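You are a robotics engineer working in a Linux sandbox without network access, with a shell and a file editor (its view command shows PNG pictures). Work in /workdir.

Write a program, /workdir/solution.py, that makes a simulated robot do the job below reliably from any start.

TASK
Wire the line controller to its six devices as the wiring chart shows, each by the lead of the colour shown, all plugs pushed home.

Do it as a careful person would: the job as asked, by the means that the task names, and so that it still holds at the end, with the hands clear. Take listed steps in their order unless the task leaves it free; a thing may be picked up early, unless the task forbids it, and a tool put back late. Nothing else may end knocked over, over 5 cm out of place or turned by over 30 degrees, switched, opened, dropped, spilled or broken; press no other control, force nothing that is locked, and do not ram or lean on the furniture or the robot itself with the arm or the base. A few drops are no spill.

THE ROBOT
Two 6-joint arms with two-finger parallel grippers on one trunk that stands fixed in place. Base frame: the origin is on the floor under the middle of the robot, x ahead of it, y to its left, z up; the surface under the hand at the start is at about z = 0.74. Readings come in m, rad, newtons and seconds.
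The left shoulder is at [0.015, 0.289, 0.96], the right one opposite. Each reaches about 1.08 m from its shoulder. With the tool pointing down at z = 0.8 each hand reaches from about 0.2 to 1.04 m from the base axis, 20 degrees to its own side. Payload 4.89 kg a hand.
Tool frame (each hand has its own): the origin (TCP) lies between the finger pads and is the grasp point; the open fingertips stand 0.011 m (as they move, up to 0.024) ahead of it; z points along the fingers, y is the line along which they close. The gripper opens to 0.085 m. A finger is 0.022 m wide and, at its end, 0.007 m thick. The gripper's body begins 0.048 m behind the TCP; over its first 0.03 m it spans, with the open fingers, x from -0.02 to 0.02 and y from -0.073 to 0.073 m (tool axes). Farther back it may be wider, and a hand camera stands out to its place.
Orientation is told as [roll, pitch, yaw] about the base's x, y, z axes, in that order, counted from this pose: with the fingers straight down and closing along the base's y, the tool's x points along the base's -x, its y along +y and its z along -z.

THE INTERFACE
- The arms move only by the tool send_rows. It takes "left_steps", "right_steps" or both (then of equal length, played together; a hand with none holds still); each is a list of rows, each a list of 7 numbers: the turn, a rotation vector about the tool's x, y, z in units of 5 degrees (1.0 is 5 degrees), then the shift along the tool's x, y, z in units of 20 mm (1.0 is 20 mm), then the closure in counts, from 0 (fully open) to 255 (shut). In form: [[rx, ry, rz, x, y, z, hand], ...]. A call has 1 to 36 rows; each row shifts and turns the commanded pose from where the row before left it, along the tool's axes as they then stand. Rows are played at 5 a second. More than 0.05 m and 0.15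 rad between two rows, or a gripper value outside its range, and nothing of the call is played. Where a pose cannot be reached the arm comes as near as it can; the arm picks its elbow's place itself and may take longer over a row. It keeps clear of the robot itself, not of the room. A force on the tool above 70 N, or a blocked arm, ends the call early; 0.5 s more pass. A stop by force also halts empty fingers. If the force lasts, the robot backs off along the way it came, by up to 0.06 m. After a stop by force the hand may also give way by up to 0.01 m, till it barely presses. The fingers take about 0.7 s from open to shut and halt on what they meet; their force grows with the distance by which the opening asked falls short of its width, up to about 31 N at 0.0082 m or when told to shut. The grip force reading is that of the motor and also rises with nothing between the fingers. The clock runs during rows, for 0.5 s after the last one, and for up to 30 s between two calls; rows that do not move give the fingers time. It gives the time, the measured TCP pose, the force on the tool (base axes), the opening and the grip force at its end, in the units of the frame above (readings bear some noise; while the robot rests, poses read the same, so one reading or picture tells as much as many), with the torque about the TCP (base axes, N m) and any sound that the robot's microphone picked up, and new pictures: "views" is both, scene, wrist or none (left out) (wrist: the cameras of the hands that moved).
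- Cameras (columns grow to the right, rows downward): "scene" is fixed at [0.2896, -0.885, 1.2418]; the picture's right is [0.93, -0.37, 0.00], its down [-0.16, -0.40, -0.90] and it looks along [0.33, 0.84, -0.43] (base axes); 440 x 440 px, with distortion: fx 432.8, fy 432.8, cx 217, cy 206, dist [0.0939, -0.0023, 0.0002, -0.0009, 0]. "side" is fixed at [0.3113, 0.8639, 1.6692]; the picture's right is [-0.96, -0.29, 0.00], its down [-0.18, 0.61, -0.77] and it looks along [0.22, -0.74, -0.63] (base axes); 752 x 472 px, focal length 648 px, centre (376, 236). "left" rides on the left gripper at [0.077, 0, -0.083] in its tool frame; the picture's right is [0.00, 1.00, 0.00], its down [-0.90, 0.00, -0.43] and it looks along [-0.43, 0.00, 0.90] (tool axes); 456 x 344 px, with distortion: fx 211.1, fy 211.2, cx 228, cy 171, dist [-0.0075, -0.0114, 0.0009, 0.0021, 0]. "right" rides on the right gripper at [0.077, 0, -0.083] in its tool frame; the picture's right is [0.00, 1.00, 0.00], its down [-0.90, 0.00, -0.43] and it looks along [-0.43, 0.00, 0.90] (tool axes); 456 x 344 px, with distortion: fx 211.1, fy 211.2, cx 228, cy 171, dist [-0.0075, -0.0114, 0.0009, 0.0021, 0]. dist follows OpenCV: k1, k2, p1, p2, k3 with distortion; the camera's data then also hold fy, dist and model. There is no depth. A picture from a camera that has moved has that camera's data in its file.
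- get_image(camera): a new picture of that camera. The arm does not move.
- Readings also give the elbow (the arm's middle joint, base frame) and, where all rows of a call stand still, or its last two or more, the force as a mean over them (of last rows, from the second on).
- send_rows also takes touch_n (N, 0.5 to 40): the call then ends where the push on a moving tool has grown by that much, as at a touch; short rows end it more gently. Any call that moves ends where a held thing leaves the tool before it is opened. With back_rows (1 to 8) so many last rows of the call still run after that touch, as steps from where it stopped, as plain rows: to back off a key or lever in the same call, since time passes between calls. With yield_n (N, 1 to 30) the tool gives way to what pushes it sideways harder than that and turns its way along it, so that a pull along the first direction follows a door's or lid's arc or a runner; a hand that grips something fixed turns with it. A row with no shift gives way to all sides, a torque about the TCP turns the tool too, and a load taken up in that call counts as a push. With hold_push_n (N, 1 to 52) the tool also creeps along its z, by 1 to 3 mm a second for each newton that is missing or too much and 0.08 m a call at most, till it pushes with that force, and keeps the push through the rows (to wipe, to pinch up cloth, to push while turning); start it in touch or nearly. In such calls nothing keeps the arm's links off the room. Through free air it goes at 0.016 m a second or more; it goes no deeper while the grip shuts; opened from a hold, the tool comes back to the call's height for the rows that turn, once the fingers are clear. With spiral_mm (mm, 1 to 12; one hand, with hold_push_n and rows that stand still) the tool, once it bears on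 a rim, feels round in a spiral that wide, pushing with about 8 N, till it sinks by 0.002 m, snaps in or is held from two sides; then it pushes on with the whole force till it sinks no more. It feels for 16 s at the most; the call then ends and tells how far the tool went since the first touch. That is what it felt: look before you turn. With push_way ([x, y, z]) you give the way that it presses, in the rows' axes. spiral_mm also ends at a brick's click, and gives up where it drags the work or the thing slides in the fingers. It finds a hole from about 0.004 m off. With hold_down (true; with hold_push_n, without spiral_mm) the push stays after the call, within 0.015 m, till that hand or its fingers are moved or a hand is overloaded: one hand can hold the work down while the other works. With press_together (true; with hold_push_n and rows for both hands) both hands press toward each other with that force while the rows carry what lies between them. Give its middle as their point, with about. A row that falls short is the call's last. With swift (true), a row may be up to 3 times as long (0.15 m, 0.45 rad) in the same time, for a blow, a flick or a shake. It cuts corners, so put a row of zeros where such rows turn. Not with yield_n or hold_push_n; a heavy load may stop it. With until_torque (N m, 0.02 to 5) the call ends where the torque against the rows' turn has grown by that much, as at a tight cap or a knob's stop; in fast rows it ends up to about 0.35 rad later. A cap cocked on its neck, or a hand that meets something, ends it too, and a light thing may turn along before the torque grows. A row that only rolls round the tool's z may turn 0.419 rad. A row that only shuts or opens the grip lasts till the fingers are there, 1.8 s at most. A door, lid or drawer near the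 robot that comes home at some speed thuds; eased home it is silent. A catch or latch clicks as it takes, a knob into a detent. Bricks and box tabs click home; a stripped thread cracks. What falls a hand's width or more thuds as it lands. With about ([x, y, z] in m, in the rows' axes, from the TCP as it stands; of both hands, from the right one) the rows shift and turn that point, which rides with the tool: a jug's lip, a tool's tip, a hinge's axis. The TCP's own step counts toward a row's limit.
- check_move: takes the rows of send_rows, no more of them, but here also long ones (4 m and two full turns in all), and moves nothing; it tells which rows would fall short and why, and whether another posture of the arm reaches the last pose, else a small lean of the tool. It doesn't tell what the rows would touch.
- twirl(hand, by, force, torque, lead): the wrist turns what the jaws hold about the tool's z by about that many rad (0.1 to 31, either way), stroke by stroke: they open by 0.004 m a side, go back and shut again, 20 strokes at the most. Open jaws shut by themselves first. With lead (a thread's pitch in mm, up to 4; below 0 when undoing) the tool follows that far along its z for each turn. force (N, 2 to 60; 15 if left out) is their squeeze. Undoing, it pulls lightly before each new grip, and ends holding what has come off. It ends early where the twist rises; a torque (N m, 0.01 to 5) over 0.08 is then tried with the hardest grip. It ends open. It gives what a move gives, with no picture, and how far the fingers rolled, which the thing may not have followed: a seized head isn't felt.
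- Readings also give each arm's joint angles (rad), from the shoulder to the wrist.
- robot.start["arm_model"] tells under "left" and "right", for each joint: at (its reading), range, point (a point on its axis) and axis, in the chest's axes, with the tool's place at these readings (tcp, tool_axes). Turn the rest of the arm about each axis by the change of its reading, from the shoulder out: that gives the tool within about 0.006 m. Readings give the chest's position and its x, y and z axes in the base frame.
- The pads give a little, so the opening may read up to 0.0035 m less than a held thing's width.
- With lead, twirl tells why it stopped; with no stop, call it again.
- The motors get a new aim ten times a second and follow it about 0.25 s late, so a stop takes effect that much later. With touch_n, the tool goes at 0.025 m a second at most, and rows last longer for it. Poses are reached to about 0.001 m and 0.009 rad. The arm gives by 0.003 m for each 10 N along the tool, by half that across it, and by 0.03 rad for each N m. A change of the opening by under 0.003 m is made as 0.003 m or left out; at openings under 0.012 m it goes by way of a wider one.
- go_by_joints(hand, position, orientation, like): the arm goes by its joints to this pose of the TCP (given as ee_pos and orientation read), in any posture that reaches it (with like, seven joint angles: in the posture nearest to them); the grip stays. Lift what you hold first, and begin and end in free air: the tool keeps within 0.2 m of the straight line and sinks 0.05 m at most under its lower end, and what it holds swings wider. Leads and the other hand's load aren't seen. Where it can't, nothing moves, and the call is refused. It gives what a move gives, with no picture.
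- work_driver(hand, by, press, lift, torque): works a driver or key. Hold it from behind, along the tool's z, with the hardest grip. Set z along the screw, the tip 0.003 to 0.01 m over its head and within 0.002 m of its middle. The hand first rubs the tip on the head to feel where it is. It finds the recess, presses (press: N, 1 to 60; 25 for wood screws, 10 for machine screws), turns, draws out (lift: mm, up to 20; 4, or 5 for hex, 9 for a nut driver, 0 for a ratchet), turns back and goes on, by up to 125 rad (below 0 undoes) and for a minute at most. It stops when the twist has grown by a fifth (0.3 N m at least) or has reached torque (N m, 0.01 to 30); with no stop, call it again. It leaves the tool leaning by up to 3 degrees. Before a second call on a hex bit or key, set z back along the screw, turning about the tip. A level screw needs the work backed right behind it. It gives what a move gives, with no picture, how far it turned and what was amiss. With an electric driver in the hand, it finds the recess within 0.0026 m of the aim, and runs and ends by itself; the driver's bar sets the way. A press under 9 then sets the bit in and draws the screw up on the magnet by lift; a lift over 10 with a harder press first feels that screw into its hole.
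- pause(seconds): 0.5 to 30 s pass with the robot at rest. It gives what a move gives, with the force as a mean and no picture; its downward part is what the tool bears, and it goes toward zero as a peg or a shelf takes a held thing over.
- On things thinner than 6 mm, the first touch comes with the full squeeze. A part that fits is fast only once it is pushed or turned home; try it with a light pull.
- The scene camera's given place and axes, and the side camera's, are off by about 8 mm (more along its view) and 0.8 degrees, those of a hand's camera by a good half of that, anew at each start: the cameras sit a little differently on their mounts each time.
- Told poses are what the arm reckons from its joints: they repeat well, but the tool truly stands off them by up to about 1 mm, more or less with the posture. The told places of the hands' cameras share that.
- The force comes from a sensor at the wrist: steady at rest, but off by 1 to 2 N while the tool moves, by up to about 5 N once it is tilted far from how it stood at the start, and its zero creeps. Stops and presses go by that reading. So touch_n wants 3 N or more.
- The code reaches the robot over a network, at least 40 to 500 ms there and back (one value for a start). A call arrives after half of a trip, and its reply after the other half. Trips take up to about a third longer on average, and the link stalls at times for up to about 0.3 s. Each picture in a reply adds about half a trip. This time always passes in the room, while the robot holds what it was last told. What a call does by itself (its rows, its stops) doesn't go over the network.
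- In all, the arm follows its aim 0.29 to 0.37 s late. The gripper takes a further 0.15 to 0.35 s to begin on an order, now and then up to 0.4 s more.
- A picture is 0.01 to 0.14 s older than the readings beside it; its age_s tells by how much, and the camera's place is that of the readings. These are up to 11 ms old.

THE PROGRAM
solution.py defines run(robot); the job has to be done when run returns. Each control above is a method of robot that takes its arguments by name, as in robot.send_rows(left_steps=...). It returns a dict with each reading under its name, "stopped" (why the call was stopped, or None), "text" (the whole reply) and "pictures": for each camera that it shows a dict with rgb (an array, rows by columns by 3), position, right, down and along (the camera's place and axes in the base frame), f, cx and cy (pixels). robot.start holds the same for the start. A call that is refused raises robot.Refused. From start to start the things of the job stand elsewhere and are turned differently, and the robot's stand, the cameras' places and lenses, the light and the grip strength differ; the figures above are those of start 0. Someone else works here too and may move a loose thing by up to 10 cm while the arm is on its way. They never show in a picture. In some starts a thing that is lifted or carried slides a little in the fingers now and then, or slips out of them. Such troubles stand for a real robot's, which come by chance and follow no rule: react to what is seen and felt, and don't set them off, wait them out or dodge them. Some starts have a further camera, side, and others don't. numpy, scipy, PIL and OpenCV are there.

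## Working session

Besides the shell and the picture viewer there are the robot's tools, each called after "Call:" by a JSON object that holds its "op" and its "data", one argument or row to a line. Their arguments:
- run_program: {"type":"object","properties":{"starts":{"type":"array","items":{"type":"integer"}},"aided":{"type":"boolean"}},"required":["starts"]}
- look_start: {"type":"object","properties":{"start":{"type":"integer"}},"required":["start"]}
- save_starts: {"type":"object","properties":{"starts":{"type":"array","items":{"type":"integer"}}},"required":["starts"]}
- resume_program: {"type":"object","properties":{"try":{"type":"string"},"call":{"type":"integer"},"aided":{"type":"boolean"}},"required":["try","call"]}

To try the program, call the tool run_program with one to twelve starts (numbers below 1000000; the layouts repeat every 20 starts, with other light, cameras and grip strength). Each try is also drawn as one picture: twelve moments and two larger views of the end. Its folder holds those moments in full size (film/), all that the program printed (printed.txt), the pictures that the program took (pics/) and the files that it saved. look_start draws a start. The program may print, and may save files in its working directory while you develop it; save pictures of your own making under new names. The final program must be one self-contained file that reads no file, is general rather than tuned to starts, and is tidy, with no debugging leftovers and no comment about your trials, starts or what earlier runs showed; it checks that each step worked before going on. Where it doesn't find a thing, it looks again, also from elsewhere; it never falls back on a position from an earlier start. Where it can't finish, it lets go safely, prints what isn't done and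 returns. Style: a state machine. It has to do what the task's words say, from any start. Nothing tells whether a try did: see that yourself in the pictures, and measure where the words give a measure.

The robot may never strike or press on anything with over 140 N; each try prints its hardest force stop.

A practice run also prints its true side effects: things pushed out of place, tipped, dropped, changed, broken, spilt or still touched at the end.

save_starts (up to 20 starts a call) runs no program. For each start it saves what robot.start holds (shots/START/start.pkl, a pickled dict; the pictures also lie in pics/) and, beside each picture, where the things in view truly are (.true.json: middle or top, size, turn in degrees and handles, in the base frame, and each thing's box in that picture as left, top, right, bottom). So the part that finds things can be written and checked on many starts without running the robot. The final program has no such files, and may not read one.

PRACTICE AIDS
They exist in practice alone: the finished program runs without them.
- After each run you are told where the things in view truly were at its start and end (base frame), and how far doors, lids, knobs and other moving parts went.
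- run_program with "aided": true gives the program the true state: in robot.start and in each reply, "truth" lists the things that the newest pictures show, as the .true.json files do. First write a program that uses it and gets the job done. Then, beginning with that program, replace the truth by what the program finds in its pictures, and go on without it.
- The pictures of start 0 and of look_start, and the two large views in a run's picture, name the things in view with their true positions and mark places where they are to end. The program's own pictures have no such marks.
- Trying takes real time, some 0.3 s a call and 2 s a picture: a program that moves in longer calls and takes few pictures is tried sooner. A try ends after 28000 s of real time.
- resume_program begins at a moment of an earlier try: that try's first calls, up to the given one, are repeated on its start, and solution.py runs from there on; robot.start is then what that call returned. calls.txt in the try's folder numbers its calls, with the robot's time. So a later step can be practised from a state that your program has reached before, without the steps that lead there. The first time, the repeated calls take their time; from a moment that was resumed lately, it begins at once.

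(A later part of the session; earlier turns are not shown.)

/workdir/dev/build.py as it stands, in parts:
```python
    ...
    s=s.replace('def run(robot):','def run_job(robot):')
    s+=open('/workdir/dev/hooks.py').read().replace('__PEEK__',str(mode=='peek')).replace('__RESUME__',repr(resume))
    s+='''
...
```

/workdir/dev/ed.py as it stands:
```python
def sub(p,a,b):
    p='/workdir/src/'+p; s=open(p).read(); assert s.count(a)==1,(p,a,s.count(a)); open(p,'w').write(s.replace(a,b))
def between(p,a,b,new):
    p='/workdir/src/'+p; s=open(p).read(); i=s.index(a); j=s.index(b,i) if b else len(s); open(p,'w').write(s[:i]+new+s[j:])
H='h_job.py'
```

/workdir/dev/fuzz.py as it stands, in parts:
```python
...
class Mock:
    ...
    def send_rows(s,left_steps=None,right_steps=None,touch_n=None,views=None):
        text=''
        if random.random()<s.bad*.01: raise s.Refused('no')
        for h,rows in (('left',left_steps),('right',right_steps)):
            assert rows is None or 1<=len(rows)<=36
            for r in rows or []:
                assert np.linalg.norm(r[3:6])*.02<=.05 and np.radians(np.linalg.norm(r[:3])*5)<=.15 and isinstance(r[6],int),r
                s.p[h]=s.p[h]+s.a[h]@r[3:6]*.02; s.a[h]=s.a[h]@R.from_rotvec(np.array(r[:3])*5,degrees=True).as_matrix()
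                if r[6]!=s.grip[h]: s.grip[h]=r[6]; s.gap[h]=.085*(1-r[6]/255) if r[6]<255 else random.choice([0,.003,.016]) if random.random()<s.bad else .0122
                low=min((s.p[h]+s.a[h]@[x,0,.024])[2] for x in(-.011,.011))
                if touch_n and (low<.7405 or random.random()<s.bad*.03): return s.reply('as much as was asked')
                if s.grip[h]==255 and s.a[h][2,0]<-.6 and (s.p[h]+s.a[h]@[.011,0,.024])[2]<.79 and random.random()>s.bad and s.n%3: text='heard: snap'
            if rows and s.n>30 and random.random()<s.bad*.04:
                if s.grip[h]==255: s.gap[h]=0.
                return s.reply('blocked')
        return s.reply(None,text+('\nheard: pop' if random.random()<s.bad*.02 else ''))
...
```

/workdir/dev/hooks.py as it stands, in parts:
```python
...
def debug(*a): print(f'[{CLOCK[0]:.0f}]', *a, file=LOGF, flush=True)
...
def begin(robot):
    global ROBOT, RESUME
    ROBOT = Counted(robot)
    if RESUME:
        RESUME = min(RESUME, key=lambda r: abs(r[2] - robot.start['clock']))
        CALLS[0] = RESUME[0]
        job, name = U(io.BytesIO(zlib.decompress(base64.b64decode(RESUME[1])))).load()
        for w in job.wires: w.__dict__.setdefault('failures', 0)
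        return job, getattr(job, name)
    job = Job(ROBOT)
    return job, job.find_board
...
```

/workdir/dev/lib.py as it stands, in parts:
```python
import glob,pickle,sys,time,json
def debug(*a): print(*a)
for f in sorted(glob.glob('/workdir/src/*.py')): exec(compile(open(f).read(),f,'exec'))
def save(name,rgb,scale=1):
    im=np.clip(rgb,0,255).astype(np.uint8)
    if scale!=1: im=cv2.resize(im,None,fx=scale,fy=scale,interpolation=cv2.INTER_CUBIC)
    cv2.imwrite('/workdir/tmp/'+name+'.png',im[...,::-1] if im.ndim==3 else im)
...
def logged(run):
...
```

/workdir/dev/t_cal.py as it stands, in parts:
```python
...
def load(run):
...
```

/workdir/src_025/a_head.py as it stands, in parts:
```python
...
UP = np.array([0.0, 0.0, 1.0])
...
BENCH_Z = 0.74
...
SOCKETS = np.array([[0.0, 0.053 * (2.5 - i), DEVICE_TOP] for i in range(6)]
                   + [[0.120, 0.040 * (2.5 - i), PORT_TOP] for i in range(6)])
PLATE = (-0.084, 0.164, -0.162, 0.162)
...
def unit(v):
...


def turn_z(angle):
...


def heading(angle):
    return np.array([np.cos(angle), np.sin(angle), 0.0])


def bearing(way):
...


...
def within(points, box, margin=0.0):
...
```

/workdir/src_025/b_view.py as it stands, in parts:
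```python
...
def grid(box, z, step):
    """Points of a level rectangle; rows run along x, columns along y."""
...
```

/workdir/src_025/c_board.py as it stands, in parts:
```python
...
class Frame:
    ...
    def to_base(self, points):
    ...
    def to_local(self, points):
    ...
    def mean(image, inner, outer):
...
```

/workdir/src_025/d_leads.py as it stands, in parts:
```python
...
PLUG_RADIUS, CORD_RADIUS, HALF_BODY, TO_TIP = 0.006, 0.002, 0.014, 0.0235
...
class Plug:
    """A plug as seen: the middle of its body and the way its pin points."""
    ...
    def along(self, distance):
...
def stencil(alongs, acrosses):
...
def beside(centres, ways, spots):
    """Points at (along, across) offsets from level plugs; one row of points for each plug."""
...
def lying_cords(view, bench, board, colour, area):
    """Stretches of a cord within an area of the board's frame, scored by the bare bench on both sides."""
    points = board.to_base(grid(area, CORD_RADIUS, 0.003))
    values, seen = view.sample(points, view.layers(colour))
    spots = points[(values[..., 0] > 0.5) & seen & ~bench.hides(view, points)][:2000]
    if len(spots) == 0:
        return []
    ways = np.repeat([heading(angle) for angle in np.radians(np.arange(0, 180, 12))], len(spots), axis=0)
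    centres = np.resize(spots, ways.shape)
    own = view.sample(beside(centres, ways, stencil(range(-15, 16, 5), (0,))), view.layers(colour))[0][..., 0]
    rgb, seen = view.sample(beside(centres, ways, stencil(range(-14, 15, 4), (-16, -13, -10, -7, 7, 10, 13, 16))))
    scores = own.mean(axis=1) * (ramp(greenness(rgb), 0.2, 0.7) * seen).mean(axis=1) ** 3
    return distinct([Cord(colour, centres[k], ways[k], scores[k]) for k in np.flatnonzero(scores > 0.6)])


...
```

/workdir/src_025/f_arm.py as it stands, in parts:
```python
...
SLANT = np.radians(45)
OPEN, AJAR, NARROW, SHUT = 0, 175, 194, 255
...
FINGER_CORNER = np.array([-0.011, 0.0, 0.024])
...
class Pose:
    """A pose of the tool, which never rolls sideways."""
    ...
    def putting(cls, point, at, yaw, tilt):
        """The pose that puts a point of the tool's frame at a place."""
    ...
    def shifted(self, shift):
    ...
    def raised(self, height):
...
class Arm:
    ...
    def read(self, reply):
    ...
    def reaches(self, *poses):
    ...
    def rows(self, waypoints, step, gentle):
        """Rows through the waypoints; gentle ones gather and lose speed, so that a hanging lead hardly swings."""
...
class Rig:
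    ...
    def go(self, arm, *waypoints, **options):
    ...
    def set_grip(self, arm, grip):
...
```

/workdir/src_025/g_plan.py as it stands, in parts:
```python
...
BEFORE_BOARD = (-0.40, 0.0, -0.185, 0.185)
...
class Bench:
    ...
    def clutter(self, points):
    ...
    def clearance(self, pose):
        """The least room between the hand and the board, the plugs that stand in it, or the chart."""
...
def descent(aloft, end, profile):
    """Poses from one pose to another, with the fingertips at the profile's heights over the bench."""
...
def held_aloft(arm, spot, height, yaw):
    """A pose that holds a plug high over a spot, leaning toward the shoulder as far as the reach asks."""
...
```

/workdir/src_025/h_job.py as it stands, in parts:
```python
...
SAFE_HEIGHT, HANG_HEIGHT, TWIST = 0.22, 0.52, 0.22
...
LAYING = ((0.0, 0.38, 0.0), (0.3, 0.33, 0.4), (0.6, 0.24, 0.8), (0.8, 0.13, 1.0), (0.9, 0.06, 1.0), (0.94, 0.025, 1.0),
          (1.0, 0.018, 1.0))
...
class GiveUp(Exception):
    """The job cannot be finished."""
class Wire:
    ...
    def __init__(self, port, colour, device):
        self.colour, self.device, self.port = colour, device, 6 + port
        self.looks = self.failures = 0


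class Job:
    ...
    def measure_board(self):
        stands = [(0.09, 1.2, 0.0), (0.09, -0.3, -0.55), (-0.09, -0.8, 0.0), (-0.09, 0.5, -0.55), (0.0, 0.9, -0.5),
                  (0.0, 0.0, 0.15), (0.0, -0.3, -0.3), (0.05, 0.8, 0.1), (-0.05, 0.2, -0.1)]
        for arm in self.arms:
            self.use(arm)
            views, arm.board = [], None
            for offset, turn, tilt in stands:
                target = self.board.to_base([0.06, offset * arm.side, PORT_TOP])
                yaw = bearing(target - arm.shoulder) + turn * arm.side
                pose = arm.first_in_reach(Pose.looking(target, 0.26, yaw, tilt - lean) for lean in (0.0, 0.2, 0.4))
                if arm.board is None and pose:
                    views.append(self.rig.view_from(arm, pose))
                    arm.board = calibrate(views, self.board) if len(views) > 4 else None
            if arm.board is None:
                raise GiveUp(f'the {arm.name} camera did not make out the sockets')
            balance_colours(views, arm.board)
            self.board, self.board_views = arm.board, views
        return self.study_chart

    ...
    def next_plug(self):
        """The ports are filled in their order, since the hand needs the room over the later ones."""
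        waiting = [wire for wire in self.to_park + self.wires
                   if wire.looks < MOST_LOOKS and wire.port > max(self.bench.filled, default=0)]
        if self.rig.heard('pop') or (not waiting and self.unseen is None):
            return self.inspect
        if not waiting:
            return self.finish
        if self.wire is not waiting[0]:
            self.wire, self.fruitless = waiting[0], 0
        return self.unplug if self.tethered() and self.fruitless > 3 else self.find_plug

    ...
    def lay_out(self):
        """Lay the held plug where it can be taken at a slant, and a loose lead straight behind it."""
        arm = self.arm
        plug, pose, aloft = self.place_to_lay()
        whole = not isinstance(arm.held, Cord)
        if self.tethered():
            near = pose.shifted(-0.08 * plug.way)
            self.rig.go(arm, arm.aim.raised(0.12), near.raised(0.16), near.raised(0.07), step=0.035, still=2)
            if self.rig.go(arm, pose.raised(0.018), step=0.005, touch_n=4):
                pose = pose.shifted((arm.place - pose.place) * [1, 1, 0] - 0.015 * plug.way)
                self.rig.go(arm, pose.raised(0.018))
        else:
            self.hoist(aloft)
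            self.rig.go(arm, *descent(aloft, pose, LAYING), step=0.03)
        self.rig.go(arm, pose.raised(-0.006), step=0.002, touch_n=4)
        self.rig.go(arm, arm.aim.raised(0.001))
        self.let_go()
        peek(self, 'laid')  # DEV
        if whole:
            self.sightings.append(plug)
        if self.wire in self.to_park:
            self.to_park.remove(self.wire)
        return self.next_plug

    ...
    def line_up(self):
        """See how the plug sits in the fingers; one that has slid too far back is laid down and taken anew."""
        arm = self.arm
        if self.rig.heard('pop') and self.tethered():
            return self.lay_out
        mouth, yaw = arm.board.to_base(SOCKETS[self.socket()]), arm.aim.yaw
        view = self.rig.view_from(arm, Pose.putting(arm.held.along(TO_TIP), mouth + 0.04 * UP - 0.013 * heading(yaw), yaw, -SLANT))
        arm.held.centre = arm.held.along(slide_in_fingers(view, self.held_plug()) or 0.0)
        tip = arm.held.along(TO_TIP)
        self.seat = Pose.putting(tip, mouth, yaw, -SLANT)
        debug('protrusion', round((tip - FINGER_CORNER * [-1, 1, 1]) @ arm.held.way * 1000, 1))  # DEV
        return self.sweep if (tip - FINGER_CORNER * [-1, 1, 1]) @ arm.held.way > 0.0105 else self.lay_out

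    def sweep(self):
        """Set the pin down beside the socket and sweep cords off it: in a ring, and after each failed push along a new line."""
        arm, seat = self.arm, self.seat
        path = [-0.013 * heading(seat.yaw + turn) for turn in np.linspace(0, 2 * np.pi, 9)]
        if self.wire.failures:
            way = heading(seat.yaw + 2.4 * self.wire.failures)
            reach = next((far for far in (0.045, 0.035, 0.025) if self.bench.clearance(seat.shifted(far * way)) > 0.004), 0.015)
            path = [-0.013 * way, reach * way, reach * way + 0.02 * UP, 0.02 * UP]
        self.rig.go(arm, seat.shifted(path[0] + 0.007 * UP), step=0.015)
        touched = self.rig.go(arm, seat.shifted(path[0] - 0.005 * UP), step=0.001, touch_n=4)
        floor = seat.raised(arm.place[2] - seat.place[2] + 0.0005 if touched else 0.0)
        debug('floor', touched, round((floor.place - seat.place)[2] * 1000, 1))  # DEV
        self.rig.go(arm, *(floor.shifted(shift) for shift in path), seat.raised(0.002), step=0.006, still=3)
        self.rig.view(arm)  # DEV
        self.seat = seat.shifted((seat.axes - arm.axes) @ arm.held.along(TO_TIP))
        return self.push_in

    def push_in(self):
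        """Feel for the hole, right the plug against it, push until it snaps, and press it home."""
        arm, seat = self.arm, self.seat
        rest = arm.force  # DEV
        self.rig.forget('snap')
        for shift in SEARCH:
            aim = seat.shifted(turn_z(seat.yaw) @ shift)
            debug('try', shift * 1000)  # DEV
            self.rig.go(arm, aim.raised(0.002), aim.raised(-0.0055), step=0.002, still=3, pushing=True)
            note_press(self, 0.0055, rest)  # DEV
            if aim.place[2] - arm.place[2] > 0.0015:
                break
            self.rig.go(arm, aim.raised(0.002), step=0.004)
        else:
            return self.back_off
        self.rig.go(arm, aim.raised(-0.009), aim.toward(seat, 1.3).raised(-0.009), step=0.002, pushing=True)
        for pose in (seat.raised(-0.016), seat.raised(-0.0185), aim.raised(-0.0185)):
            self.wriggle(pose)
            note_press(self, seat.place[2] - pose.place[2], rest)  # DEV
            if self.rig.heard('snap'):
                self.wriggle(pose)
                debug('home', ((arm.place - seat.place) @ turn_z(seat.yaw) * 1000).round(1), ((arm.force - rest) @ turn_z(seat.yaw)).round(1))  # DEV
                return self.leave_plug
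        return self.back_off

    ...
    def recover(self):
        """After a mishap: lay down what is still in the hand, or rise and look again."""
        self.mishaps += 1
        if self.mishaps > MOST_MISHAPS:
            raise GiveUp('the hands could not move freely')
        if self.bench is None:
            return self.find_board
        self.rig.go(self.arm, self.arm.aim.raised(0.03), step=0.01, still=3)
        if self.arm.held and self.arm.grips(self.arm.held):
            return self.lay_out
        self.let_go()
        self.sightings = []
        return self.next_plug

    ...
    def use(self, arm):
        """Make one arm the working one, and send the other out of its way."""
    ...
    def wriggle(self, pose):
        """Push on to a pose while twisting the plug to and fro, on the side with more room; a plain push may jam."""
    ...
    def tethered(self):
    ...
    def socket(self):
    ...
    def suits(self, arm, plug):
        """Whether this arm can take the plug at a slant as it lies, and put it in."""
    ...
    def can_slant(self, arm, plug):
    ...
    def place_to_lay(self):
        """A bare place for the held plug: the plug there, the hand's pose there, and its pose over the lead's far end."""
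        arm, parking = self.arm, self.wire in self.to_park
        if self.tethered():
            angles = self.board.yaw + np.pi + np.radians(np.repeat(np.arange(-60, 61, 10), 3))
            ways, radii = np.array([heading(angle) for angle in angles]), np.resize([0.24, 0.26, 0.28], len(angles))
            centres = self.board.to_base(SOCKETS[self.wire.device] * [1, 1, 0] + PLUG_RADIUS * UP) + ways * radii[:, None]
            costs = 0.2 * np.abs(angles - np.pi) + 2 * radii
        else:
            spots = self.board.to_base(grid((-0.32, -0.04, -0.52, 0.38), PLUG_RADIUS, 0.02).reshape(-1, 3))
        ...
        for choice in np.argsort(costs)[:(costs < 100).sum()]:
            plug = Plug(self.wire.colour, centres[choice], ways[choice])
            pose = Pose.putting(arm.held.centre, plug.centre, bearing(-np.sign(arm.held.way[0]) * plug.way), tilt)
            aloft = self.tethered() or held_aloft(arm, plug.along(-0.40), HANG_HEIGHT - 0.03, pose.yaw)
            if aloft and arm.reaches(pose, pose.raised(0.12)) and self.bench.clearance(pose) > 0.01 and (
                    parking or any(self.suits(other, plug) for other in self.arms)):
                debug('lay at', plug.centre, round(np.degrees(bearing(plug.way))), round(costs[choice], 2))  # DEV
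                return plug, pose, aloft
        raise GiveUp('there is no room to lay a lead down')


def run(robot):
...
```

View /workdir/tmp/m1.png

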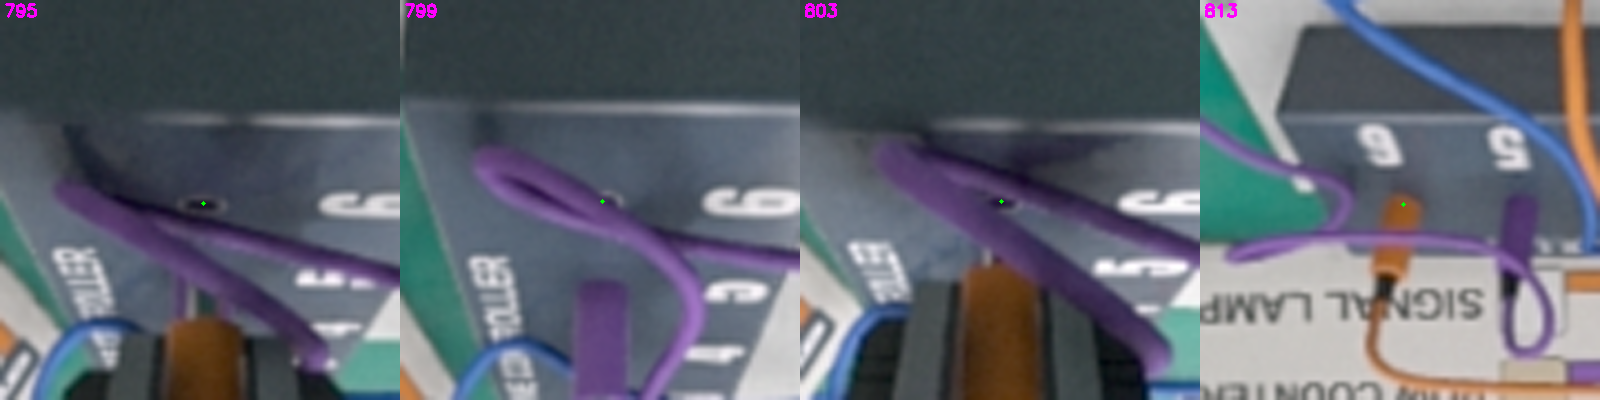

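View /workdir/tmp/m.png

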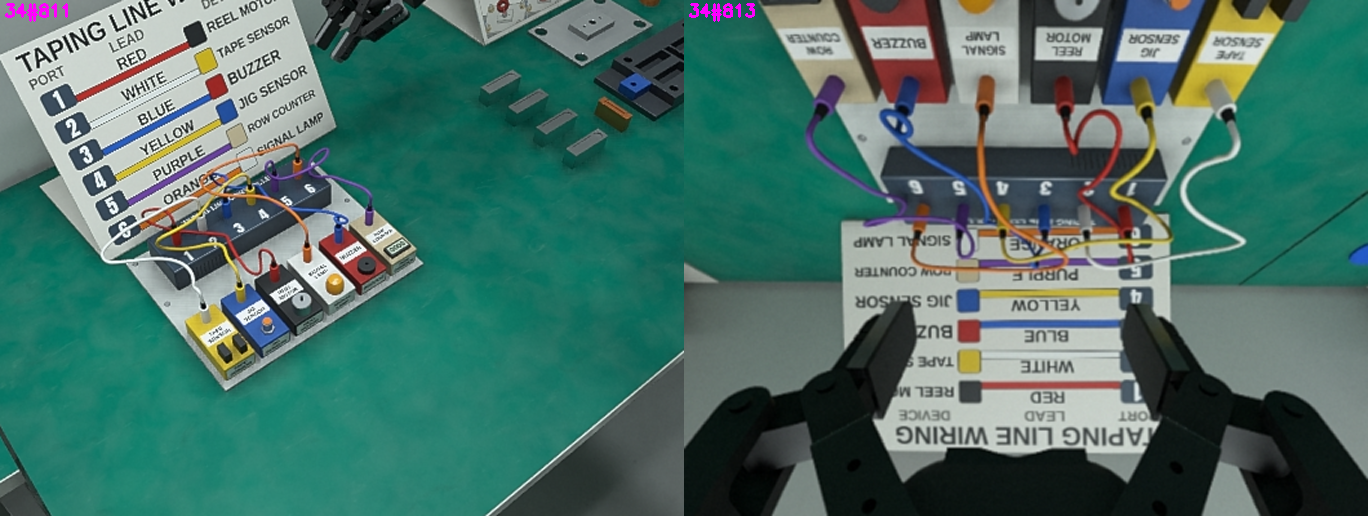

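```bash
cd /workdir && python dev/pic.py 3 1 025_start122:669,673,690,692,709,711; awk '/lay_out purple right call 683/{f=1} f{print} /call 730/{if(f)exit}' runs/025_start122/log.txt | grep "^ *#\|lay at" | sed 's/  */ /g' | cut -c1-120; cat > tmp/c.py <<'E'
exec(open('/workdir/dev/lib.py').read())
log=logged('025_start122')
for c in (671,673,692,711,730,749):
    if c in log: print(c,[(t['centre'],t.get('yaw'),t.get('tilt')) for t in log[c]['truth'] if t['name']=='purple plug'])
E
python tmp/c.py
```

```text
[1202] lay at [ 0.3386 -0.2158 0.7469] 180 0.48
 #684 1205.4 r [ 0.4182 -0.2156 0.8359] y-0 t0 e[-0.5 0.3 0.7] F[-0.1 -0.7 -0.6] g0.0116 
 #685 1210.1 r [ 0.3384 -0.2155 0.7835] y-0 t0 e[-0.3 0.3 0.3] F[-0.1 -1.1 -0.2] g0.0116 
 #686 1213.0 r [ 0.3385 -0.2157 0.7649] y-0 t0 e[-0.2 0.1 5.7] F[ 0. -0.7 -0.5] g0.0116 stopped in row 12 (right hand): 
 #687 1213.9 r [ 0.3384 -0.2155 0.7659] y-0 t0 e[-0.1 0.2 0. ] F[ 0. -1. -0.6] g0.0116 
 #688 1215.8 r [ 0.3383 -0.2155 0.7659] y-0 t0 e[-0.1 0. 0. ] F[-0.3 -1.1 -0.5] g0.0204 
 #689 1217.0 r [ 0.3382 -0.2156 0.8798] y-0 t0 e[-0.1 -0.1 -0.2] F[-0.5 -0.7 -1.1] g0.0204 
 #691 1218.6 r [ 0.3912 -0.2156 0.8899] y-0 t11 e[-0.4 0.3 -0.2] F[ 0.3 -0.5 -0.6] g0.0852 
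 #693 1220.6 r [ 0.333 -0.3528 0.885 ] y-19 t0 e[-0.1 0.4 0.1] F[-0.5 -1. -0.3] g0.0204 
 #695 1222.7 r [ 0.383 -0.2124 0.835 ] y-19 t0 e[ 1. -1. 0.1] F[-0.5 -0.5 -0.4] g0.0204 
 #697 1224.0 r [ 0.3824 -0.2117 0.7832] y-19 t0 e[0.1 0. 0.3] F[-0.5 -0.9 0.1] g0.0204 
 #698 1226.9 r [ 0.3824 -0.2116 0.7647] y-19 t0 e[0.1 0.1 5.8] F[ 0.2 -1.1 0.1] g0.0204 stopped in row 12 (right hand): 
 #699 1227.9 r [ 0.3824 -0.2115 0.7647] y-19 t0 e[ 0. 0.1 -0.5] F[-0.2 -1. -0.1] g0.0204 
 #700 1230.0 r [ 0.3824 -0.2115 0.7651] y-19 t0 e[0. 0. 0.4] F[-0.2 -0.8 0.6] g0.0116 
 #701 1231.2 r [ 0.3823 -0.2117 0.795 ] y-19 t0 e[-0.1 -0.2 -0.1] F[-0.3 -0.6 -1. ] g0.0116 
[1231] lay at [ 0.3532 -0.1337 0.7469] 160 0.55
 #703 1234.2 r [ 0.4277 -0.1608 0.8357] y-20 t0 e[-0.6 0.4 0.4] F[-0.5 -1. -0.8] g0.0116 
 #704 1238.8 r [ 0.3527 -0.1341 0.783 ] y-20 t0 e[-0.5 -0.4 -0.3] F[ 0.2 -0.9 -0.3] g0.0116 
 #705 1241.6 r [ 0.3538 -0.1336 0.766 ] y-20 t0 e[0.6 0.1 6.7] F[-0.6 -0.9 -0.3] g0.0116 stopped in row 11 (right hand):
 #706 1242.4 r [ 0.3537 -0.1337 0.7668] y-20 t0 e[-0.1 -0.1 -0.2] F[-0.3 -0.8 -0.4] g0.0116 
 #707 1244.3 r [ 0.3537 -0.1337 0.7668] y-20 t0 e[0. 0. 0.] F[-0.5 -0.4 -0.1] g0.0204 
 #708 1245.5 r [ 0.3529 -0.1338 0.8798] y-20 t0 e[-0.8 -0.1 -0.2] F[-0.4 -0.9 -0.9] g0.0204 
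 #710 1247.1 r [ 0.4032 -0.1517 0.8904] y-20 t11 e[0.2 0.2 0.3] F[ 0.4 -0.1 -0.4] g0.0852 
 #712 1249.1 r [ 0.2915 -0.2555 0.8842] y-42 t0 e[-0.4 0.1 -0.7] F[-0.1 -0.3 -0.6] g0.02 
 #714 1251.2 r [ 0.3928 -0.1443 0.8351] y-42 t0 e[ 0.5 -0.1 0.2] F[-0.6 -0.9 -0.1] g0.02 
 #716 1252.5 r [ 0.3932 -0.1444 0.7836] y-41 t0 e[-0.1 0.2 0.7] F[-0.5 -0.6 0.1] g0.02 
 #717 1255.4 r [ 0.3936 -0.1442 0.7647] y-41 t0 e[0.3 0.4 5.8] F[-0.6 -0.7 0.3] g0.02 stopped in row 12 (right hand): th
 #718 1256.3 r [ 0.3936 -0.1442 0.7647] y-41 t0 e[ 0. 0. -0.5] F[-0.4 -0.6 0.1] g0.02 
 #719 1258.4 r [ 0.3937 -0.1442 0.7649] y-41 t0 e[0.1 0. 0.2] F[-0.2 -0.5 0.3] g0.0116 
 #720 1259.7 r [ 0.3932 -0.1445 0.7955] y-41 t0 e[-0.5 -0.3 0.6] F[-0.4 -0.7 -0.9] g0.0116 
[1260] lay at [ 0.3386 -0.2158 0.7469] 180 0.48
 #722 1263.4 r [ 0.4182 -0.2161 0.8353] y-0 t0 e[-0.5 -0.2 0.2] F[-0.7 -0.7 -0.7] g0.0116 
 #723 1268.1 r [ 0.3385 -0.2161 0.7826] y-0 t0 e[-0.2 -0.3 -0.5] F[-0.3 -0.7 -0.7] g0.0116 
 #724 1271.0 r [ 0.3383 -0.2161 0.7649] y-0 t0 e[-0.4 -0.3 5.8] F[-0.2 -0.3 -0.3] g0.0116 stopped in row 12 (right hand)
 #725 1271.8 r [ 0.3387 -0.2159 0.7657] y-0 t0 e[ 0.4 0.2 -0.2] F[-0.3 -0.8 -0.5] g0.0116 
 #726 1273.7 r [ 0.3386 -0.2159 0.7658] y-0 t0 e[-0.1 0. 0.1] F[-0.3 -0.7 -0.5] g0.0204 
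 #727 1275.1 r [ 0.3386 -0.2159 0.8796] y-0 t0 e[ 0. 0. -0.4] F[-0.3 -0.2 -0.8] g0.0204 
 #729 1277.2 r [ 0.3915 -0.2161 0.8903] y-0 t11 e[-0.1 -0.2 0.2] F[ 0.4 -0.4 -0.2] g0.0852 
671 [([0.477, -0.174, 0.75], 49.0, 71), ([0.579, -0.217, 0.788], -47.0, 1)]
673 [([0.477, -0.174, 0.75], 49.0, 71), ([0.579, -0.217, 0.788], -47.0, 1)]
692 [([0.382, -0.212, 0.746], 72.0, 90), ([0.579, -0.217, 0.788], -47.0, 0)]
711 [([0.393, -0.145, 0.746], 49.0, 90), ([0.579, -0.217, 0.788], -47.0, 0)]
730 [([0.38, -0.212, 0.746], 71.0, 90), ([0.579, -0.217, 0.788], -47.0, 0)]
749 [([0.403, -0.152, 0.746], 48.0, 90), ([0.579, -0.217, 0.788], -47.0, 0)]
```

View /workdir/tmp/m.png

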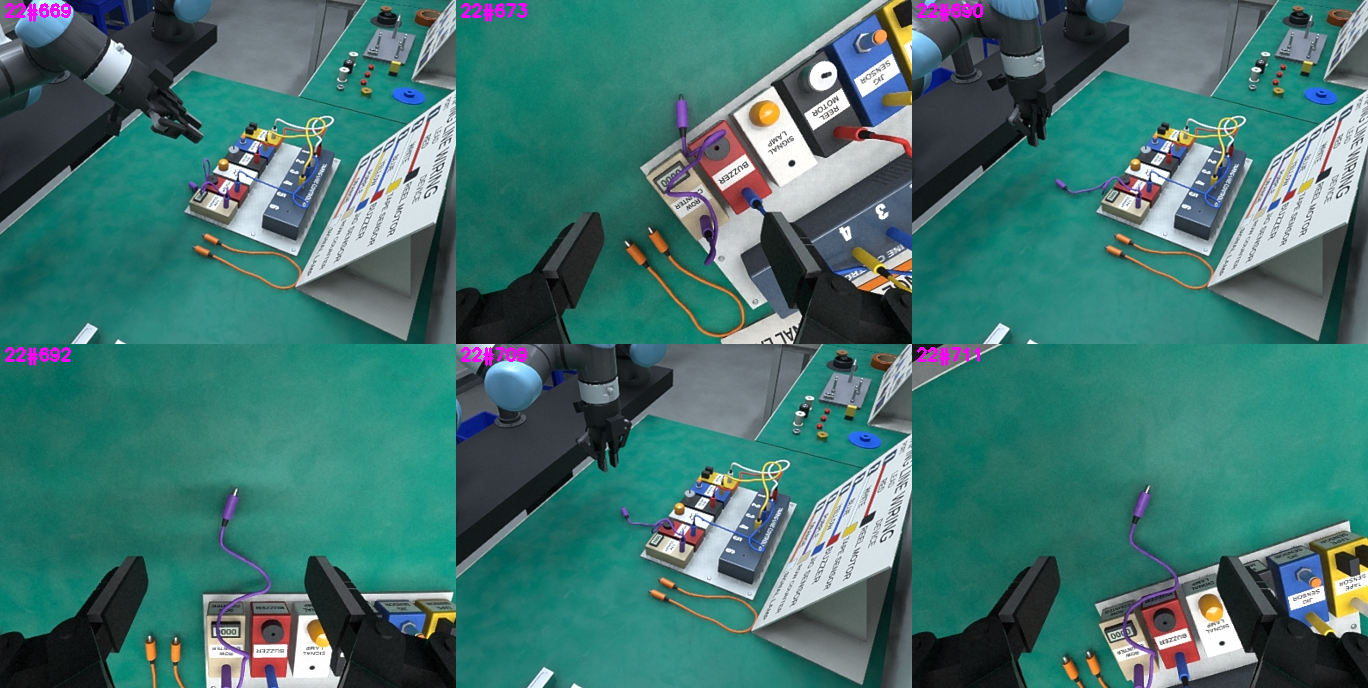

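```bash
cd /workdir && python - <<'E'
exec(open('dev/ed.py').read())
sub(H,'self.looks = self.failures = 0','self.looks = self.failures = self.layings = 0')
sub(H,'''        return self.unplug if self.tethered() and self.fruitless > 3 else self.find_plug''',
'''        return self.unplug if self.tethered() and (self.fruitless > 3 or self.wire.layings > 5) else self.find_plug''')
sub(H,'''        self.use(arm)
        self.wire.looks += 1
        arm.grip = AJAR
''','''        self.use(arm)
        self.wire.looks += 1
        self.wire.layings = 0
        arm.grip = AJAR
''')
sub(H,'''        whole = not isinstance(arm.held, Cord)
''','''        whole = not isinstance(arm.held, Cord)
        self.wire.layings += 1
''')
sub(H,'''        touched = self.rig.go(arm, seat.shifted(path[0] - 0.005 * UP), step=0.001, touch_n=4)
        floor = seat.raised(arm.place[2] - seat.place[2] + 0.0005 if touched else 0.0)
        debug('floor', touched, round((floor.place - seat.place)[2] * 1000, 1))  # DEV
''','''        if not self.rig.go(arm, seat.shifted(path[0] - 0.006 * UP), step=0.001, touch_n=4):
            debug('note no floor')  # DEV
            return self.lay_out
        floor = seat.raised(arm.place[2] - seat.place[2] + 0.0005)
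        debug('floor', True, round((floor.place - seat.place)[2] * 1000, 1))  # DEV
''')
sub(H,'''"""Feel for the hole, right the plug against it, push until it snaps, and press it home."""''','''"""Feel for the hole, right the plug against it, and push until it snaps."""''')
between(H,'''                self.wriggle(pose)
                debug('home\'''','''        return self.back_off

    def back_off''','''                return self.press_home
''')
between(H,'''    def leave_plug(self):''','''        self.bench.filled.add(index)''','''    def press_home(self):
        """A plug snaps a little short of home: take it higher up, clear of any cord under the fingers, and press again."""
        arm = self.arm
        rise = max(0.002, 0.017 - arm.protrusion())
        self.ease()
        self.rig.set_grip(arm, NARROW)
        self.rig.go(arm, arm.aim.raised(rise), step=0.004)
        rest, z0 = arm.force, arm.place[2]  # DEV
        self.rig.set_grip(arm, SHUT)
        arm.held.centre = arm.held.along(rise)
        self.wriggle(arm.aim.raised(-0.007))
        debug('home', ((arm.place - self.seat.place - rise * UP) @ turn_z(self.seat.yaw) * 1000).round(1), ((arm.force - rest) @ turn_z(self.seat.yaw)).round(1), 'sank', round((z0 - arm.place[2]) * 1000, 1), arm.gap)  # DEV
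        self.ease()
        return self.leave_plug

    def leave_plug(self):
        arm, index = self.arm, self.socket()
''')
sub(H,'''        self.wire.failures = 0
''','''        self.wire.failures = self.wire.layings = 0
''')
sub(H,'''    def take_up(self, held):''','''    def ease(self):
        """Take the load off the hand."""
        self.rig.go(self.arm, self.arm.aim.shifted(self.arm.place - self.arm.aim.place))

    def take_up(self, held):''')
between(H,'''        tip = arm.held.along(TO_TIP)
        self.seat = Pose.putting(tip, mouth''','''    def sweep''','''        self.seat = Pose.putting(arm.held.along(TO_TIP), mouth, yaw, -SLANT)
        debug('protrusion', round(arm.protrusion() * 1000, 1))  # DEV
        return self.sweep if arm.protrusion() > 0.0105 else self.lay_out

''')
sub('f_arm.py','''    def grips(self, thing):''','''    def protrusion(self):
        """How far the held plug's pin stands out beyond the fingers."""
        return (self.held.along(TO_TIP) - FINGER_CORNER * [-1, 1, 1]) @ self.held.way

    def grips(self, thing):''')
sub(H,'''        self.rig.go(self.arm, self.arm.aim.raised(0.03), step=0.01, still=3)
        if self.arm.held and self.arm.grips(self.arm.held):
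''','''        arm = self.arm
        way = unit(arm.rest.place - arm.place + 0.001 * UP) if arm.place[2] > BENCH_Z + 0.15 else UP
        self.rig.go(arm, arm.aim.shifted(0.04 * way), step=0.01, still=3)
        if arm.held and arm.grips(arm.held):
''')
sub(H,'''"""After a mishap: lay down what is still in the hand, or rise and look again."""''','''"""After a mishap: draw back a little, then lay down what is still in the hand, or rise and look again."""''')
between(H,'''    def place_to_lay(self):''','''def run(robot)''','''    def place_to_lay(self):
        """A bare place for the held plug: the plug there, the hand's pose there, and its pose over the lead's far end."""
        arm, parking = self.arm, self.wire in self.to_park
        centres, ways, costs = self.places_on_tether() if self.tethered() else self.places_for_lead(parking)
        costs += 8 * self.bench.clutter(beside(centres, ways, stencil(range(-50, 41, 6), range(-36, 37, 6)))).mean(axis=1)
        costs += 0.3 * min(self.mishaps, 5) * np.linalg.norm(centres - arm.shoulder, axis=1)
        tilt = np.arctan2(arm.held.way[2], abs(arm.held.way[0])) * np.sign(arm.held.way[0])
        for choice in np.argsort(costs)[:(costs < 100).sum()]:
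            plug = Plug(self.wire.colour, centres[choice], ways[choice])
            sprung = Plug(plug.colour, plug.along(-0.04), plug.way)
            pose = Pose.putting(arm.held.centre, plug.centre, bearing(-np.sign(arm.held.way[0]) * plug.way), tilt)
            aloft = pose.raised(0.12) if self.tethered() else held_aloft(arm, plug.along(-0.40), HANG_HEIGHT - 0.03, pose.yaw)
            if not (aloft and arm.reaches(pose, aloft, *descent(aloft, pose, LAYING)) and self.bench.clearance(pose) > 0.01):
                continue
            if parking or any(self.suits(other, plug) and self.can_slant(other, sprung) for other in self.arms):
                debug('lay at', plug.centre, round(np.degrees(bearing(plug.way))), round(costs[choice], 2))  # DEV
                return plug, pose, aloft
        raise GiveUp('there is no room to lay a lead down')

    def places_on_tether(self):
        """Places, ways and costs for a plug whose twin is in; a cord that keeps pulling it back is drawn out farther, then aside."""
        angles, radii, skews = map(np.ravel, np.meshgrid(np.radians(range(120, 241, 10)), (0.24, 0.27, 0.30, 0.33), (-0.9, 0, 0.9)))
        centres = self.board.to_base(SOCKETS[self.wire.device] * [1, 1, 0] + PLUG_RADIUS * UP + radii[:, None] * heading(angles))
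        costs = 0.2 * np.abs(angles - np.pi) + 5 * np.abs(radii - 0.25 - 0.04 * (self.wire.layings % 3))
        return centres, heading(self.board.yaw + angles + skews), costs + np.abs(skews) * (1 if self.wire.layings < 3 else -1)

    def places_for_lead(self, parking):
        """Places, ways and costs for a plug with its whole lead laid out behind it."""
        spots = self.board.to_base(grid((-0.32, -0.04, -0.52, 0.38), PLUG_RADIUS, 0.02).reshape(-1, 3))
        ways = heading(np.repeat(np.radians(range(75, 286, 15)), len(spots)))
        centres = np.resize(spots, ways.shape)
        lanes = beside(centres, ways, stencil(range(-440, -20, 6), (-15, 0, 15)))
        local = self.board.to_local(lanes)
        barred = within(local, PLATE, 0.02) | (local[..., 0] > 0.17) | (local[..., 0] < -0.36) | (within(local, BEFORE_BOARD) & parking)
        costs = 100.0 * barred.any(axis=1) + 3 * self.bench.clutter(lanes).mean(axis=1)
        costs += 3 * self.bench.clutter(beside(centres, ways, stencil(range(-450, -370, 8), range(-32, 33, 8)))).mean(axis=1)
        if parking:
            return centres, ways, costs + within(local, BEFORE_BOARD, 0.09).mean(axis=1)
        return centres, ways, costs + 0.3 * np.linalg.norm(centres - self.board.to_base([-0.22, 0.0, 0.0]), axis=1)


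''')
sub('a_head.py','return np.array([np.cos(angle), np.sin(angle), 0.0])','return np.stack([np.cos(angle), np.sin(angle), np.zeros_like(angle, float)], -1)')
sub('d_leads.py','ways = np.repeat([heading(angle) for angle in np.radians(np.arange(0, 180, 12))], len(spots), axis=0)','ways = heading(np.repeat(np.radians(range(0, 180, 12)), len(spots)))')
s=open('dev/hooks.py').read().replace("w.__dict__.setdefault('failures', 0)","w.__dict__.setdefault('failures', 0); w.__dict__.setdefault('layings', 0)"); open('dev/hooks.py','w').write(s)
E
grep -n "def unit" -A3 src/a_head.py; grep -n "def lay_out" -A28 src/h_job.py
```

```text
31:def unit(v):
32-    return np.asarray(v, float) / np.linalg.norm(v)
33-
34-
185:    def lay_out(self):
186-        """Lay the held plug where it can be taken at a slant, and a loose lead straight behind it."""
187-        arm = self.arm
188-        plug, pose, aloft = self.place_to_lay()
189-        whole = not isinstance(arm.held, Cord)
190-        self.wire.layings += 1
191-        if self.tethered():
192-            near = pose.shifted(-0.08 * plug.way)
193-            self.rig.go(arm, arm.aim.raised(0.12), near.raised(0.16), near.raised(0.07), step=0.035, still=2)
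194-            if self.rig.go(arm, pose.raised(0.018), step=0.005, touch_n=4):
195-                pose = pose.shifted((arm.place - pose.place) * [1, 1, 0] - 0.015 * plug.way)
196-                self.rig.go(arm, pose.raised(0.018))
197-        else:
198-            self.hoist(aloft)
199-            self.rig.go(arm, *descent(aloft, pose, LAYING), step=0.03)
200-        self.rig.go(arm, pose.raised(-0.006), step=0.002, touch_n=4)
201-        self.rig.go(arm, arm.aim.raised(0.001))
202-        self.let_go()
203-        peek(self, 'laid')  # DEV
204-        if whole:
205-            self.sightings.append(plug)
206-        if self.wire in self.to_park:
207-            self.to_park.remove(self.wire)
208-        return self.next_plug
209-
210-    def carry_to_device(self):
211-        """Let the lead hang, and trail its other plug to a bare place before the board."""
212-        path, self.tail = self.route(self.arm)
213-        self.hoist(path[0])
```

```bash
cd /workdir && python dev/build.py dev && cat > dev/t_lay.py <<'E'
import glob,pickle,zlib,io,time,os,sys,re
os.chdir('/workdir/tmp'); g={'__name__':'sol'}; exec(compile(open('/workdir/solution.py').read(),'s','exec'),g); g['ROBOT']=None; g['debug']=lambda *a:0
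import numpy as np; np.set_printoptions(precision=3,suppress=True)
worst=0; n=0
for d in sorted(sum((glob.glob(f'/workdir/runs/{r}_*') for r in sys.argv[1:]),[])):
    txt=open(d+'/log.txt').read()
    for call,blob in pickle.load(open(d+'/states.pkl','rb')).items():
        job,name=g['U'](io.BytesIO(zlib.decompress(blob))).load()
        if name not in('lay_out','line_up'): continue
        for w in job.wires: w.__dict__.setdefault('layings',0)
        for lay in (range(6) if job.tethered() and n%7==0 else [0]):
            job.wire.layings=lay; t=time.time()
            try: plug,pose,aloft=job.place_to_lay(); r=f"{plug.centre[:2]} {np.degrees(g['bearing'](plug.way)):.0f}"
            except g['GiveUp']: r='NONE'
            t=time.time()-t; worst=max(worst,t)
            old=re.search(rf'call {call}\n\[\d+\] lay at (.*)',txt)
            rad=np.linalg.norm(job.board.to_local(plug.centre)[:2]-g['SOCKETS'][job.wire.device][:2])
            if r=='NONE' or t>2.5 or (lay in(2,3) and n%35==0) or (old and n%5==0): print(d[-12:],call,name,job.arm.name,job.tethered(),lay,r,round(rad,2),round(t,1),old and old[1])
        n+=1
print(n,worst)
E
timeout 570 python dev/t_lay.py 025 | cut -c1-170
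```

```text
1491 lines
025_start122 46 lay_out right False 0 [ 0.359 -0.243] 90 0.37 0.5 [ 0.3586 -0.2433  0.7469] 90 0.25
025_start122 683 lay_out right True 0 [ 0.309 -0.216] 180 0.27 0.0 [ 0.3386 -0.2158  0.7469] 180 0.48
025_start122 778 lay_out right True 0 [ 0.309 -0.216] 180 0.27 0.0 [ 0.3532 -0.1337  0.7469] 160 0.55
025_start122 894 line_up right True 2 [ 0.254 -0.167] -170 0.33 0.0 None
025_start122 894 line_up right True 3 [ 0.339 -0.11 ] -129 0.24 0.0 None
025_start129 68 lay_out right False 0 [ 0.408 -0.486] -150 0.52 0.5 [ 0.4077 -0.4864  0.7471] -150 0.0
025_start129 488 lay_out right True 0 [0.358 0.093] 180 0.27 0.0 [0.3882 0.0931 0.7471] 180 0.48
025_start129 488 lay_out right True 1 [0.328 0.093] 180 0.3 0.0 [0.3882 0.0931 0.7471] 180 0.48
025_start129 488 lay_out right True 2 [0.298 0.093] 180 0.33 0.0 [0.3882 0.0931 0.7471] 180 0.48
025_start129 488 lay_out right True 3 [0.388 0.093] -128 0.24 0.0 [0.3882 0.0931 0.7471] 180 0.48
025_start129 488 lay_out right True 4 [0.328 0.093] 128 0.3 0.0 [0.3882 0.0931 0.7471] 180 0.48
025_start129 488 lay_out right True 5 [0.298 0.093] -128 0.33 0.0 [0.3882 0.0931 0.7471] 180 0.48
025_start129 639 lay_out right False 0 [ 0.308 -0.206] 165 0.37 0.4 [0.4081 0.0136 0.7471] 90 0.0
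025_start132 564 lay_out left False 0 [0.359 0.236] -165 0.48 0.4 [0.4588 0.0161 0.7462] 90 0.0
025_start132 757 lay_out left True 0 [ 0.409 -0.01 ] 180 0.27 0.0 [ 0.4388 -0.0104  0.7462] 180 0.48
025_start134 179 line_up right True 2 [ 0.476 -0.015] -140 0.33 0.0 None
025_start134 179 line_up right True 3 [0.492 0.239] 118 0.24 0.0 None
025_start134 327 lay_out right True 0 [ 0.458 -0.015] 180 0.27 0.0 [ 0.4884 -0.0151  0.7466] 180 0.48
025_start134 542 lay_out right True 0 [0.459 0.144] 180 0.27 0.0 [0.4885 0.1439 0.7466] 180 0.48
025_start134 718 lay_out right False 0 [ 0.408 -0.316] -90 0.48 0.4 [0.5085 0.0643 0.7466] 90 0.0
025_start136 68 lay_out left False 0 [ 0.399 -0.295] -165 0.4 0.5 [ 0.4592 -0.3754  0.7466] -150 0.14
025_start137 314 lay_out right True 0 [ 0.46  -0.115] -180 0.27 0.0 [ 0.4934 -0.0734  0.7466] 170 0.51
025_start137 314 lay_out right True 1 [ 0.43  -0.115] -180 0.3 0.0 [ 0.4934 -0.0734  0.7466] 170 0.51
025_start137 314 lay_out right True 2 [ 0.4   -0.115] -180 0.33 0.0 [ 0.4934 -0.0734  0.7466] 170 0.51
025_start137 314 lay_out right True 3 [ 0.49  -0.115] -128 0.24 0.0 [ 0.4934 -0.0734  0.7466] 170 0.51
025_start137 314 lay_out right True 4 [ 0.43  -0.115] 129 0.3 0.0 [ 0.4934 -0.0734  0.7466] 170 0.51
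025_start137 314 lay_out right True 5 [ 0.4   -0.115] -128 0.33 0.0 [ 0.4934 -0.0734  0.7466] 170 0.51
025_start139 330 lay_out left False 0 [0.259 0.166] 90 0.37 0.5 [0.3588 0.0661 0.7466] 75 0.0
174 0.5375747680664062
```

```bash
cd /workdir && python - <<'E'
exec(open('dev/ed.py').read())
sub(H,'''        self.looks = self.failures = self.layings = 0
''','''        self.looks, self.failures, self.layings = 0, 0, []
''')
sub(H,'self.wire.layings > 5','len(self.wire.layings) > 5')
sub(H,'        self.wire.layings = 0\n','        self.wire.layings = []\n')
sub(H,'self.wire.layings += 1','self.wire.layings.append(plug.centre)')
sub(H,'self.wire.failures = self.wire.layings = 0','self.wire.failures, self.wire.layings = 0, []')
sub(H,'''        costs += 0.3 * min(self.mishaps, 5) * np.linalg.norm(centres - arm.shoulder, axis=1)
''','''        costs += 0.1 * sum(np.linalg.norm(centres - earlier, axis=1) < 0.08 for earlier in self.wire.layings)
''')
between(H,'''        costs = 0.2 * np.abs(angles - np.pi) + 5''','''    def places_for_lead''','''        count = len(self.wire.layings)
        costs = 0.2 * np.abs(angles - np.pi) + 5 * np.abs(radii - 0.25 - 0.04 * (count % 3))
        return centres, heading(self.board.yaw + angles + skews), costs + np.abs(skews) * (1 if count < 3 else -1)

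''')
s=open('dev/hooks.py').read().replace("w.__dict__.setdefault('layings', 0)","w.__dict__.setdefault('layings', [])"); open('dev/hooks.py','w').write(s)
s=open('dev/t_lay.py').read().replace("setdefault('layings',0)","setdefault('layings',[])").replace("job.wire.layings=lay;","job.wire.layings=[np.zeros(3)]*lay;").replace("n%35==0","n%350==0").replace("n%5==0","n%25==0"); open('dev/t_lay.py','w').write(s)
E
python dev/build.py dev && (timeout 570 python dev/t_lay.py 021 016 | cut -c1-170) & cd /workdir; sleep 3; timeout 500 python dev/fuzz.py 4 2>&1 | tail -8 | cut -c1-300; wait
```

```text
1492 lines
016_start102 46 lay_out right False 0 [ 0.339 -0.244] 90 0.38 0.6 [ 0.3394 -0.2442  0.7463] 90 0.21
021_start119 317 lay_out right True 0 [ 0.309 -0.012] 180 0.27 0.0 [ 0.343  -0.0541  0.7474] -170 0.51
310 0.6410138607025146
0 0 2733 ['not done: the orange lead is not in its device', 'not done: the orange lead is not in its port', '0 of 12 plugs are home', 'END 2733 filled [] looks [24, 24, 24, 24, 24, 24]']
1 0.15 2330 ['not done: the orange lead is not in its device', 'not done: the orange lead is not in its port', '0 of 12 plugs are home', 'END 2330 filled [] looks [24, 24, 24, 24, 24, 24]']
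2 0.3 1945 ['not done: the orange lead is not in its device', 'not done: the orange lead is not in its port', '1 of 12 plugs are home', 'END 1945 filled [1] looks [24, 24, 24, 24, 24, 24]']
3 0.5 1434 ['not done: the orange lead is not in its device', 'not done: the orange lead is not in its port', '0 of 12 plugs are home', 'END 1434 filled [] looks [24, 24, 24, 24, 24, 24]']
{'find_board': 4, 'measure_board': 4, 'study_chart': 4, 'plan_work': 4, 'next_plug': 601, 'find_plug': 574, 'take_cord': 113, 'give_way': 185, 'take_plug': 307, 'lay_out': 206, 'carry_to_device': 95, 'line_up': 99, 'sweep': 99, 'inspect': 21, 'finish': 4, 'recover': 61, 'push_in': 3, 'press_home': 3
```

```bash
cd /workdir && python - <<'E'
s=open('dev/fuzz.py').read()
s=s.replace("if touch_n and (low<.7405 or","if touch_n and (low<.7405 or (len(rows)>11 and r is rows[-4] and np.linalg.norm(r[3:6])<.051 and random.random()>s.bad/2) or")
open('dev/fuzz.py','w').write(s)
E
timeout 500 python dev/fuzz.py 4 2>&1 | tail -8 | cut -c1-400; python dev/build.py peek resume=025_start122:683
```

```text
0 0 722 ['12 of 12 plugs are home', 'END 722 filled [0, 1, 2, 3, 4, 5, 6, 7, 8, 9, 10, 11] looks [4, 4, 5, 5, 6, 6]']
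1 0.15 1485 ['not done: the purple lead is not in its port', '11 of 12 plugs are home', 'END 1485 filled [0, 1, 2, 3, 4, 5, 6, 7, 8, 9, 11] looks [8, 9, 24, 8, 24, 3]']
2 0.3 1694 ['not done: the orange lead is not in its device', 'not done: the orange lead is not in its port', '7 of 12 plugs are home', 'END 1694 filled [0, 1, 2, 4, 5, 6, 8] looks [15, 24, 9, 24, 24, 24]']
3 0.5 1468 ['not done: the orange lead is not in its device', 'not done: the orange lead is not in its port', '1 of 12 plugs are home', 'END 1468 filled [1] looks [24, 24, 24, 24, 24, 24]']
{'find_board': 4, 'measure_board': 4, 'study_chart': 4, 'plan_work': 4, 'next_plug': 389, 'find_plug': 365, 'take_cord': 42, 'give_way': 102, 'take_plug': 198, 'lay_out': 83, 'carry_to_device': 29, 'line_up': 44, 'sweep': 43, 'push_in': 38, 'press_home': 38, 'leave_plug': 35, 'carry_to_port': 15, 'inspect': 15, 'finish': 4, 'recover': 64, 'unplug': 5}
1492 lines
```

Call:
{"op": "resume_program", "data": {
  "try": "025_start122",
  "call": 683,
  "aided": true
}}

```text
start 122: the program ran to its end; ended at 1416 s after 128 calls; force stops 0; side effects: none; picture: runs/026_start122/film.png
truly, at the start (base frame, m): red lead middle [0.528, 0.233, 0.743]; red plug middle [0.416, 0.207, 0.746], turned -69.0 degrees; red plug middle [0.428, 0.177, 0.746], turned -69.0 degrees; white lead middle [0.531, -0.234, 0.764]; white plug middle [0.424, -0.239, 0.746], turned -82.0 degrees; white plug middle [0.429, -0.271, 0.746], turned -82.0 degrees; blue lead middle [0.545, 0.044, 0.775]; blue plug middle [0.445, 0.074, 0.746], turned -95.0 degrees; blue plug middle [0.443, 0.043, 0.746], turned -95.0 degrees; yellow lead middle [0.726, -0.404, 0.743]; yellow plug middle [0.616, -0.436, 0.746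], turned -66.0 degrees; yellow plug middle [0.629, -0.465, 0.746], turned -66.0 degrees; purple lead middle [0.622, 0.122, 0.743]; purple plug middle [0.512, 0.154, 0.746], turned -99.0 degrees; purple plug middle [0.508, 0.123, 0.746], turned -99.0 degrees; orange lead middle [0.694, -0.293, 0.743]
truly, at the end (base frame, m): red lead middle [0.639, 0.03, 0.817]; red plug middle [0.699, 0.015, 0.802], turned 171.0 degrees; red plug middle [0.579, -0.058, 0.788], turned -116.0 degrees; white lead middle [0.665, 0.053, 0.829]; white plug middle [0.699, -0.025, 0.802], turned -152.0 degrees; white plug middle [0.579, 0.048, 0.788], turned -100.0 degrees; blue lead middle [0.683, -0.131, 0.811]; blue plug middle [0.579, -0.164, 0.788], turned -95.0 degrees; blue plug middle [0.699, -0.065, 0.802], turned 62.0 degrees; yellow lead middle [0.665, -0.013, 0.844]; yellow plug middle [0.699, -0.105, 0.802], turned -61.0 degrees; yellow plug middle [0.579, -0.006, 0.788], turned -82.0 degrees; purple lead middle [0.6, -0.172, 0.818]; purple plug middle [0.699, -0.145, 0.802], turned 141.0 degrees; purple plug middle [0.579, -0.217, 0.788], turned -47.0 degrees; orange lead middle [0.659, -0.11, 0.832]
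12 of 12 plugs are home
END 1416 filled [0, 1, 2, 3, 4, 5, 6, 7, 8, 9, 10, 11] looks [2, 3, 4, 2, 17, 2]
```

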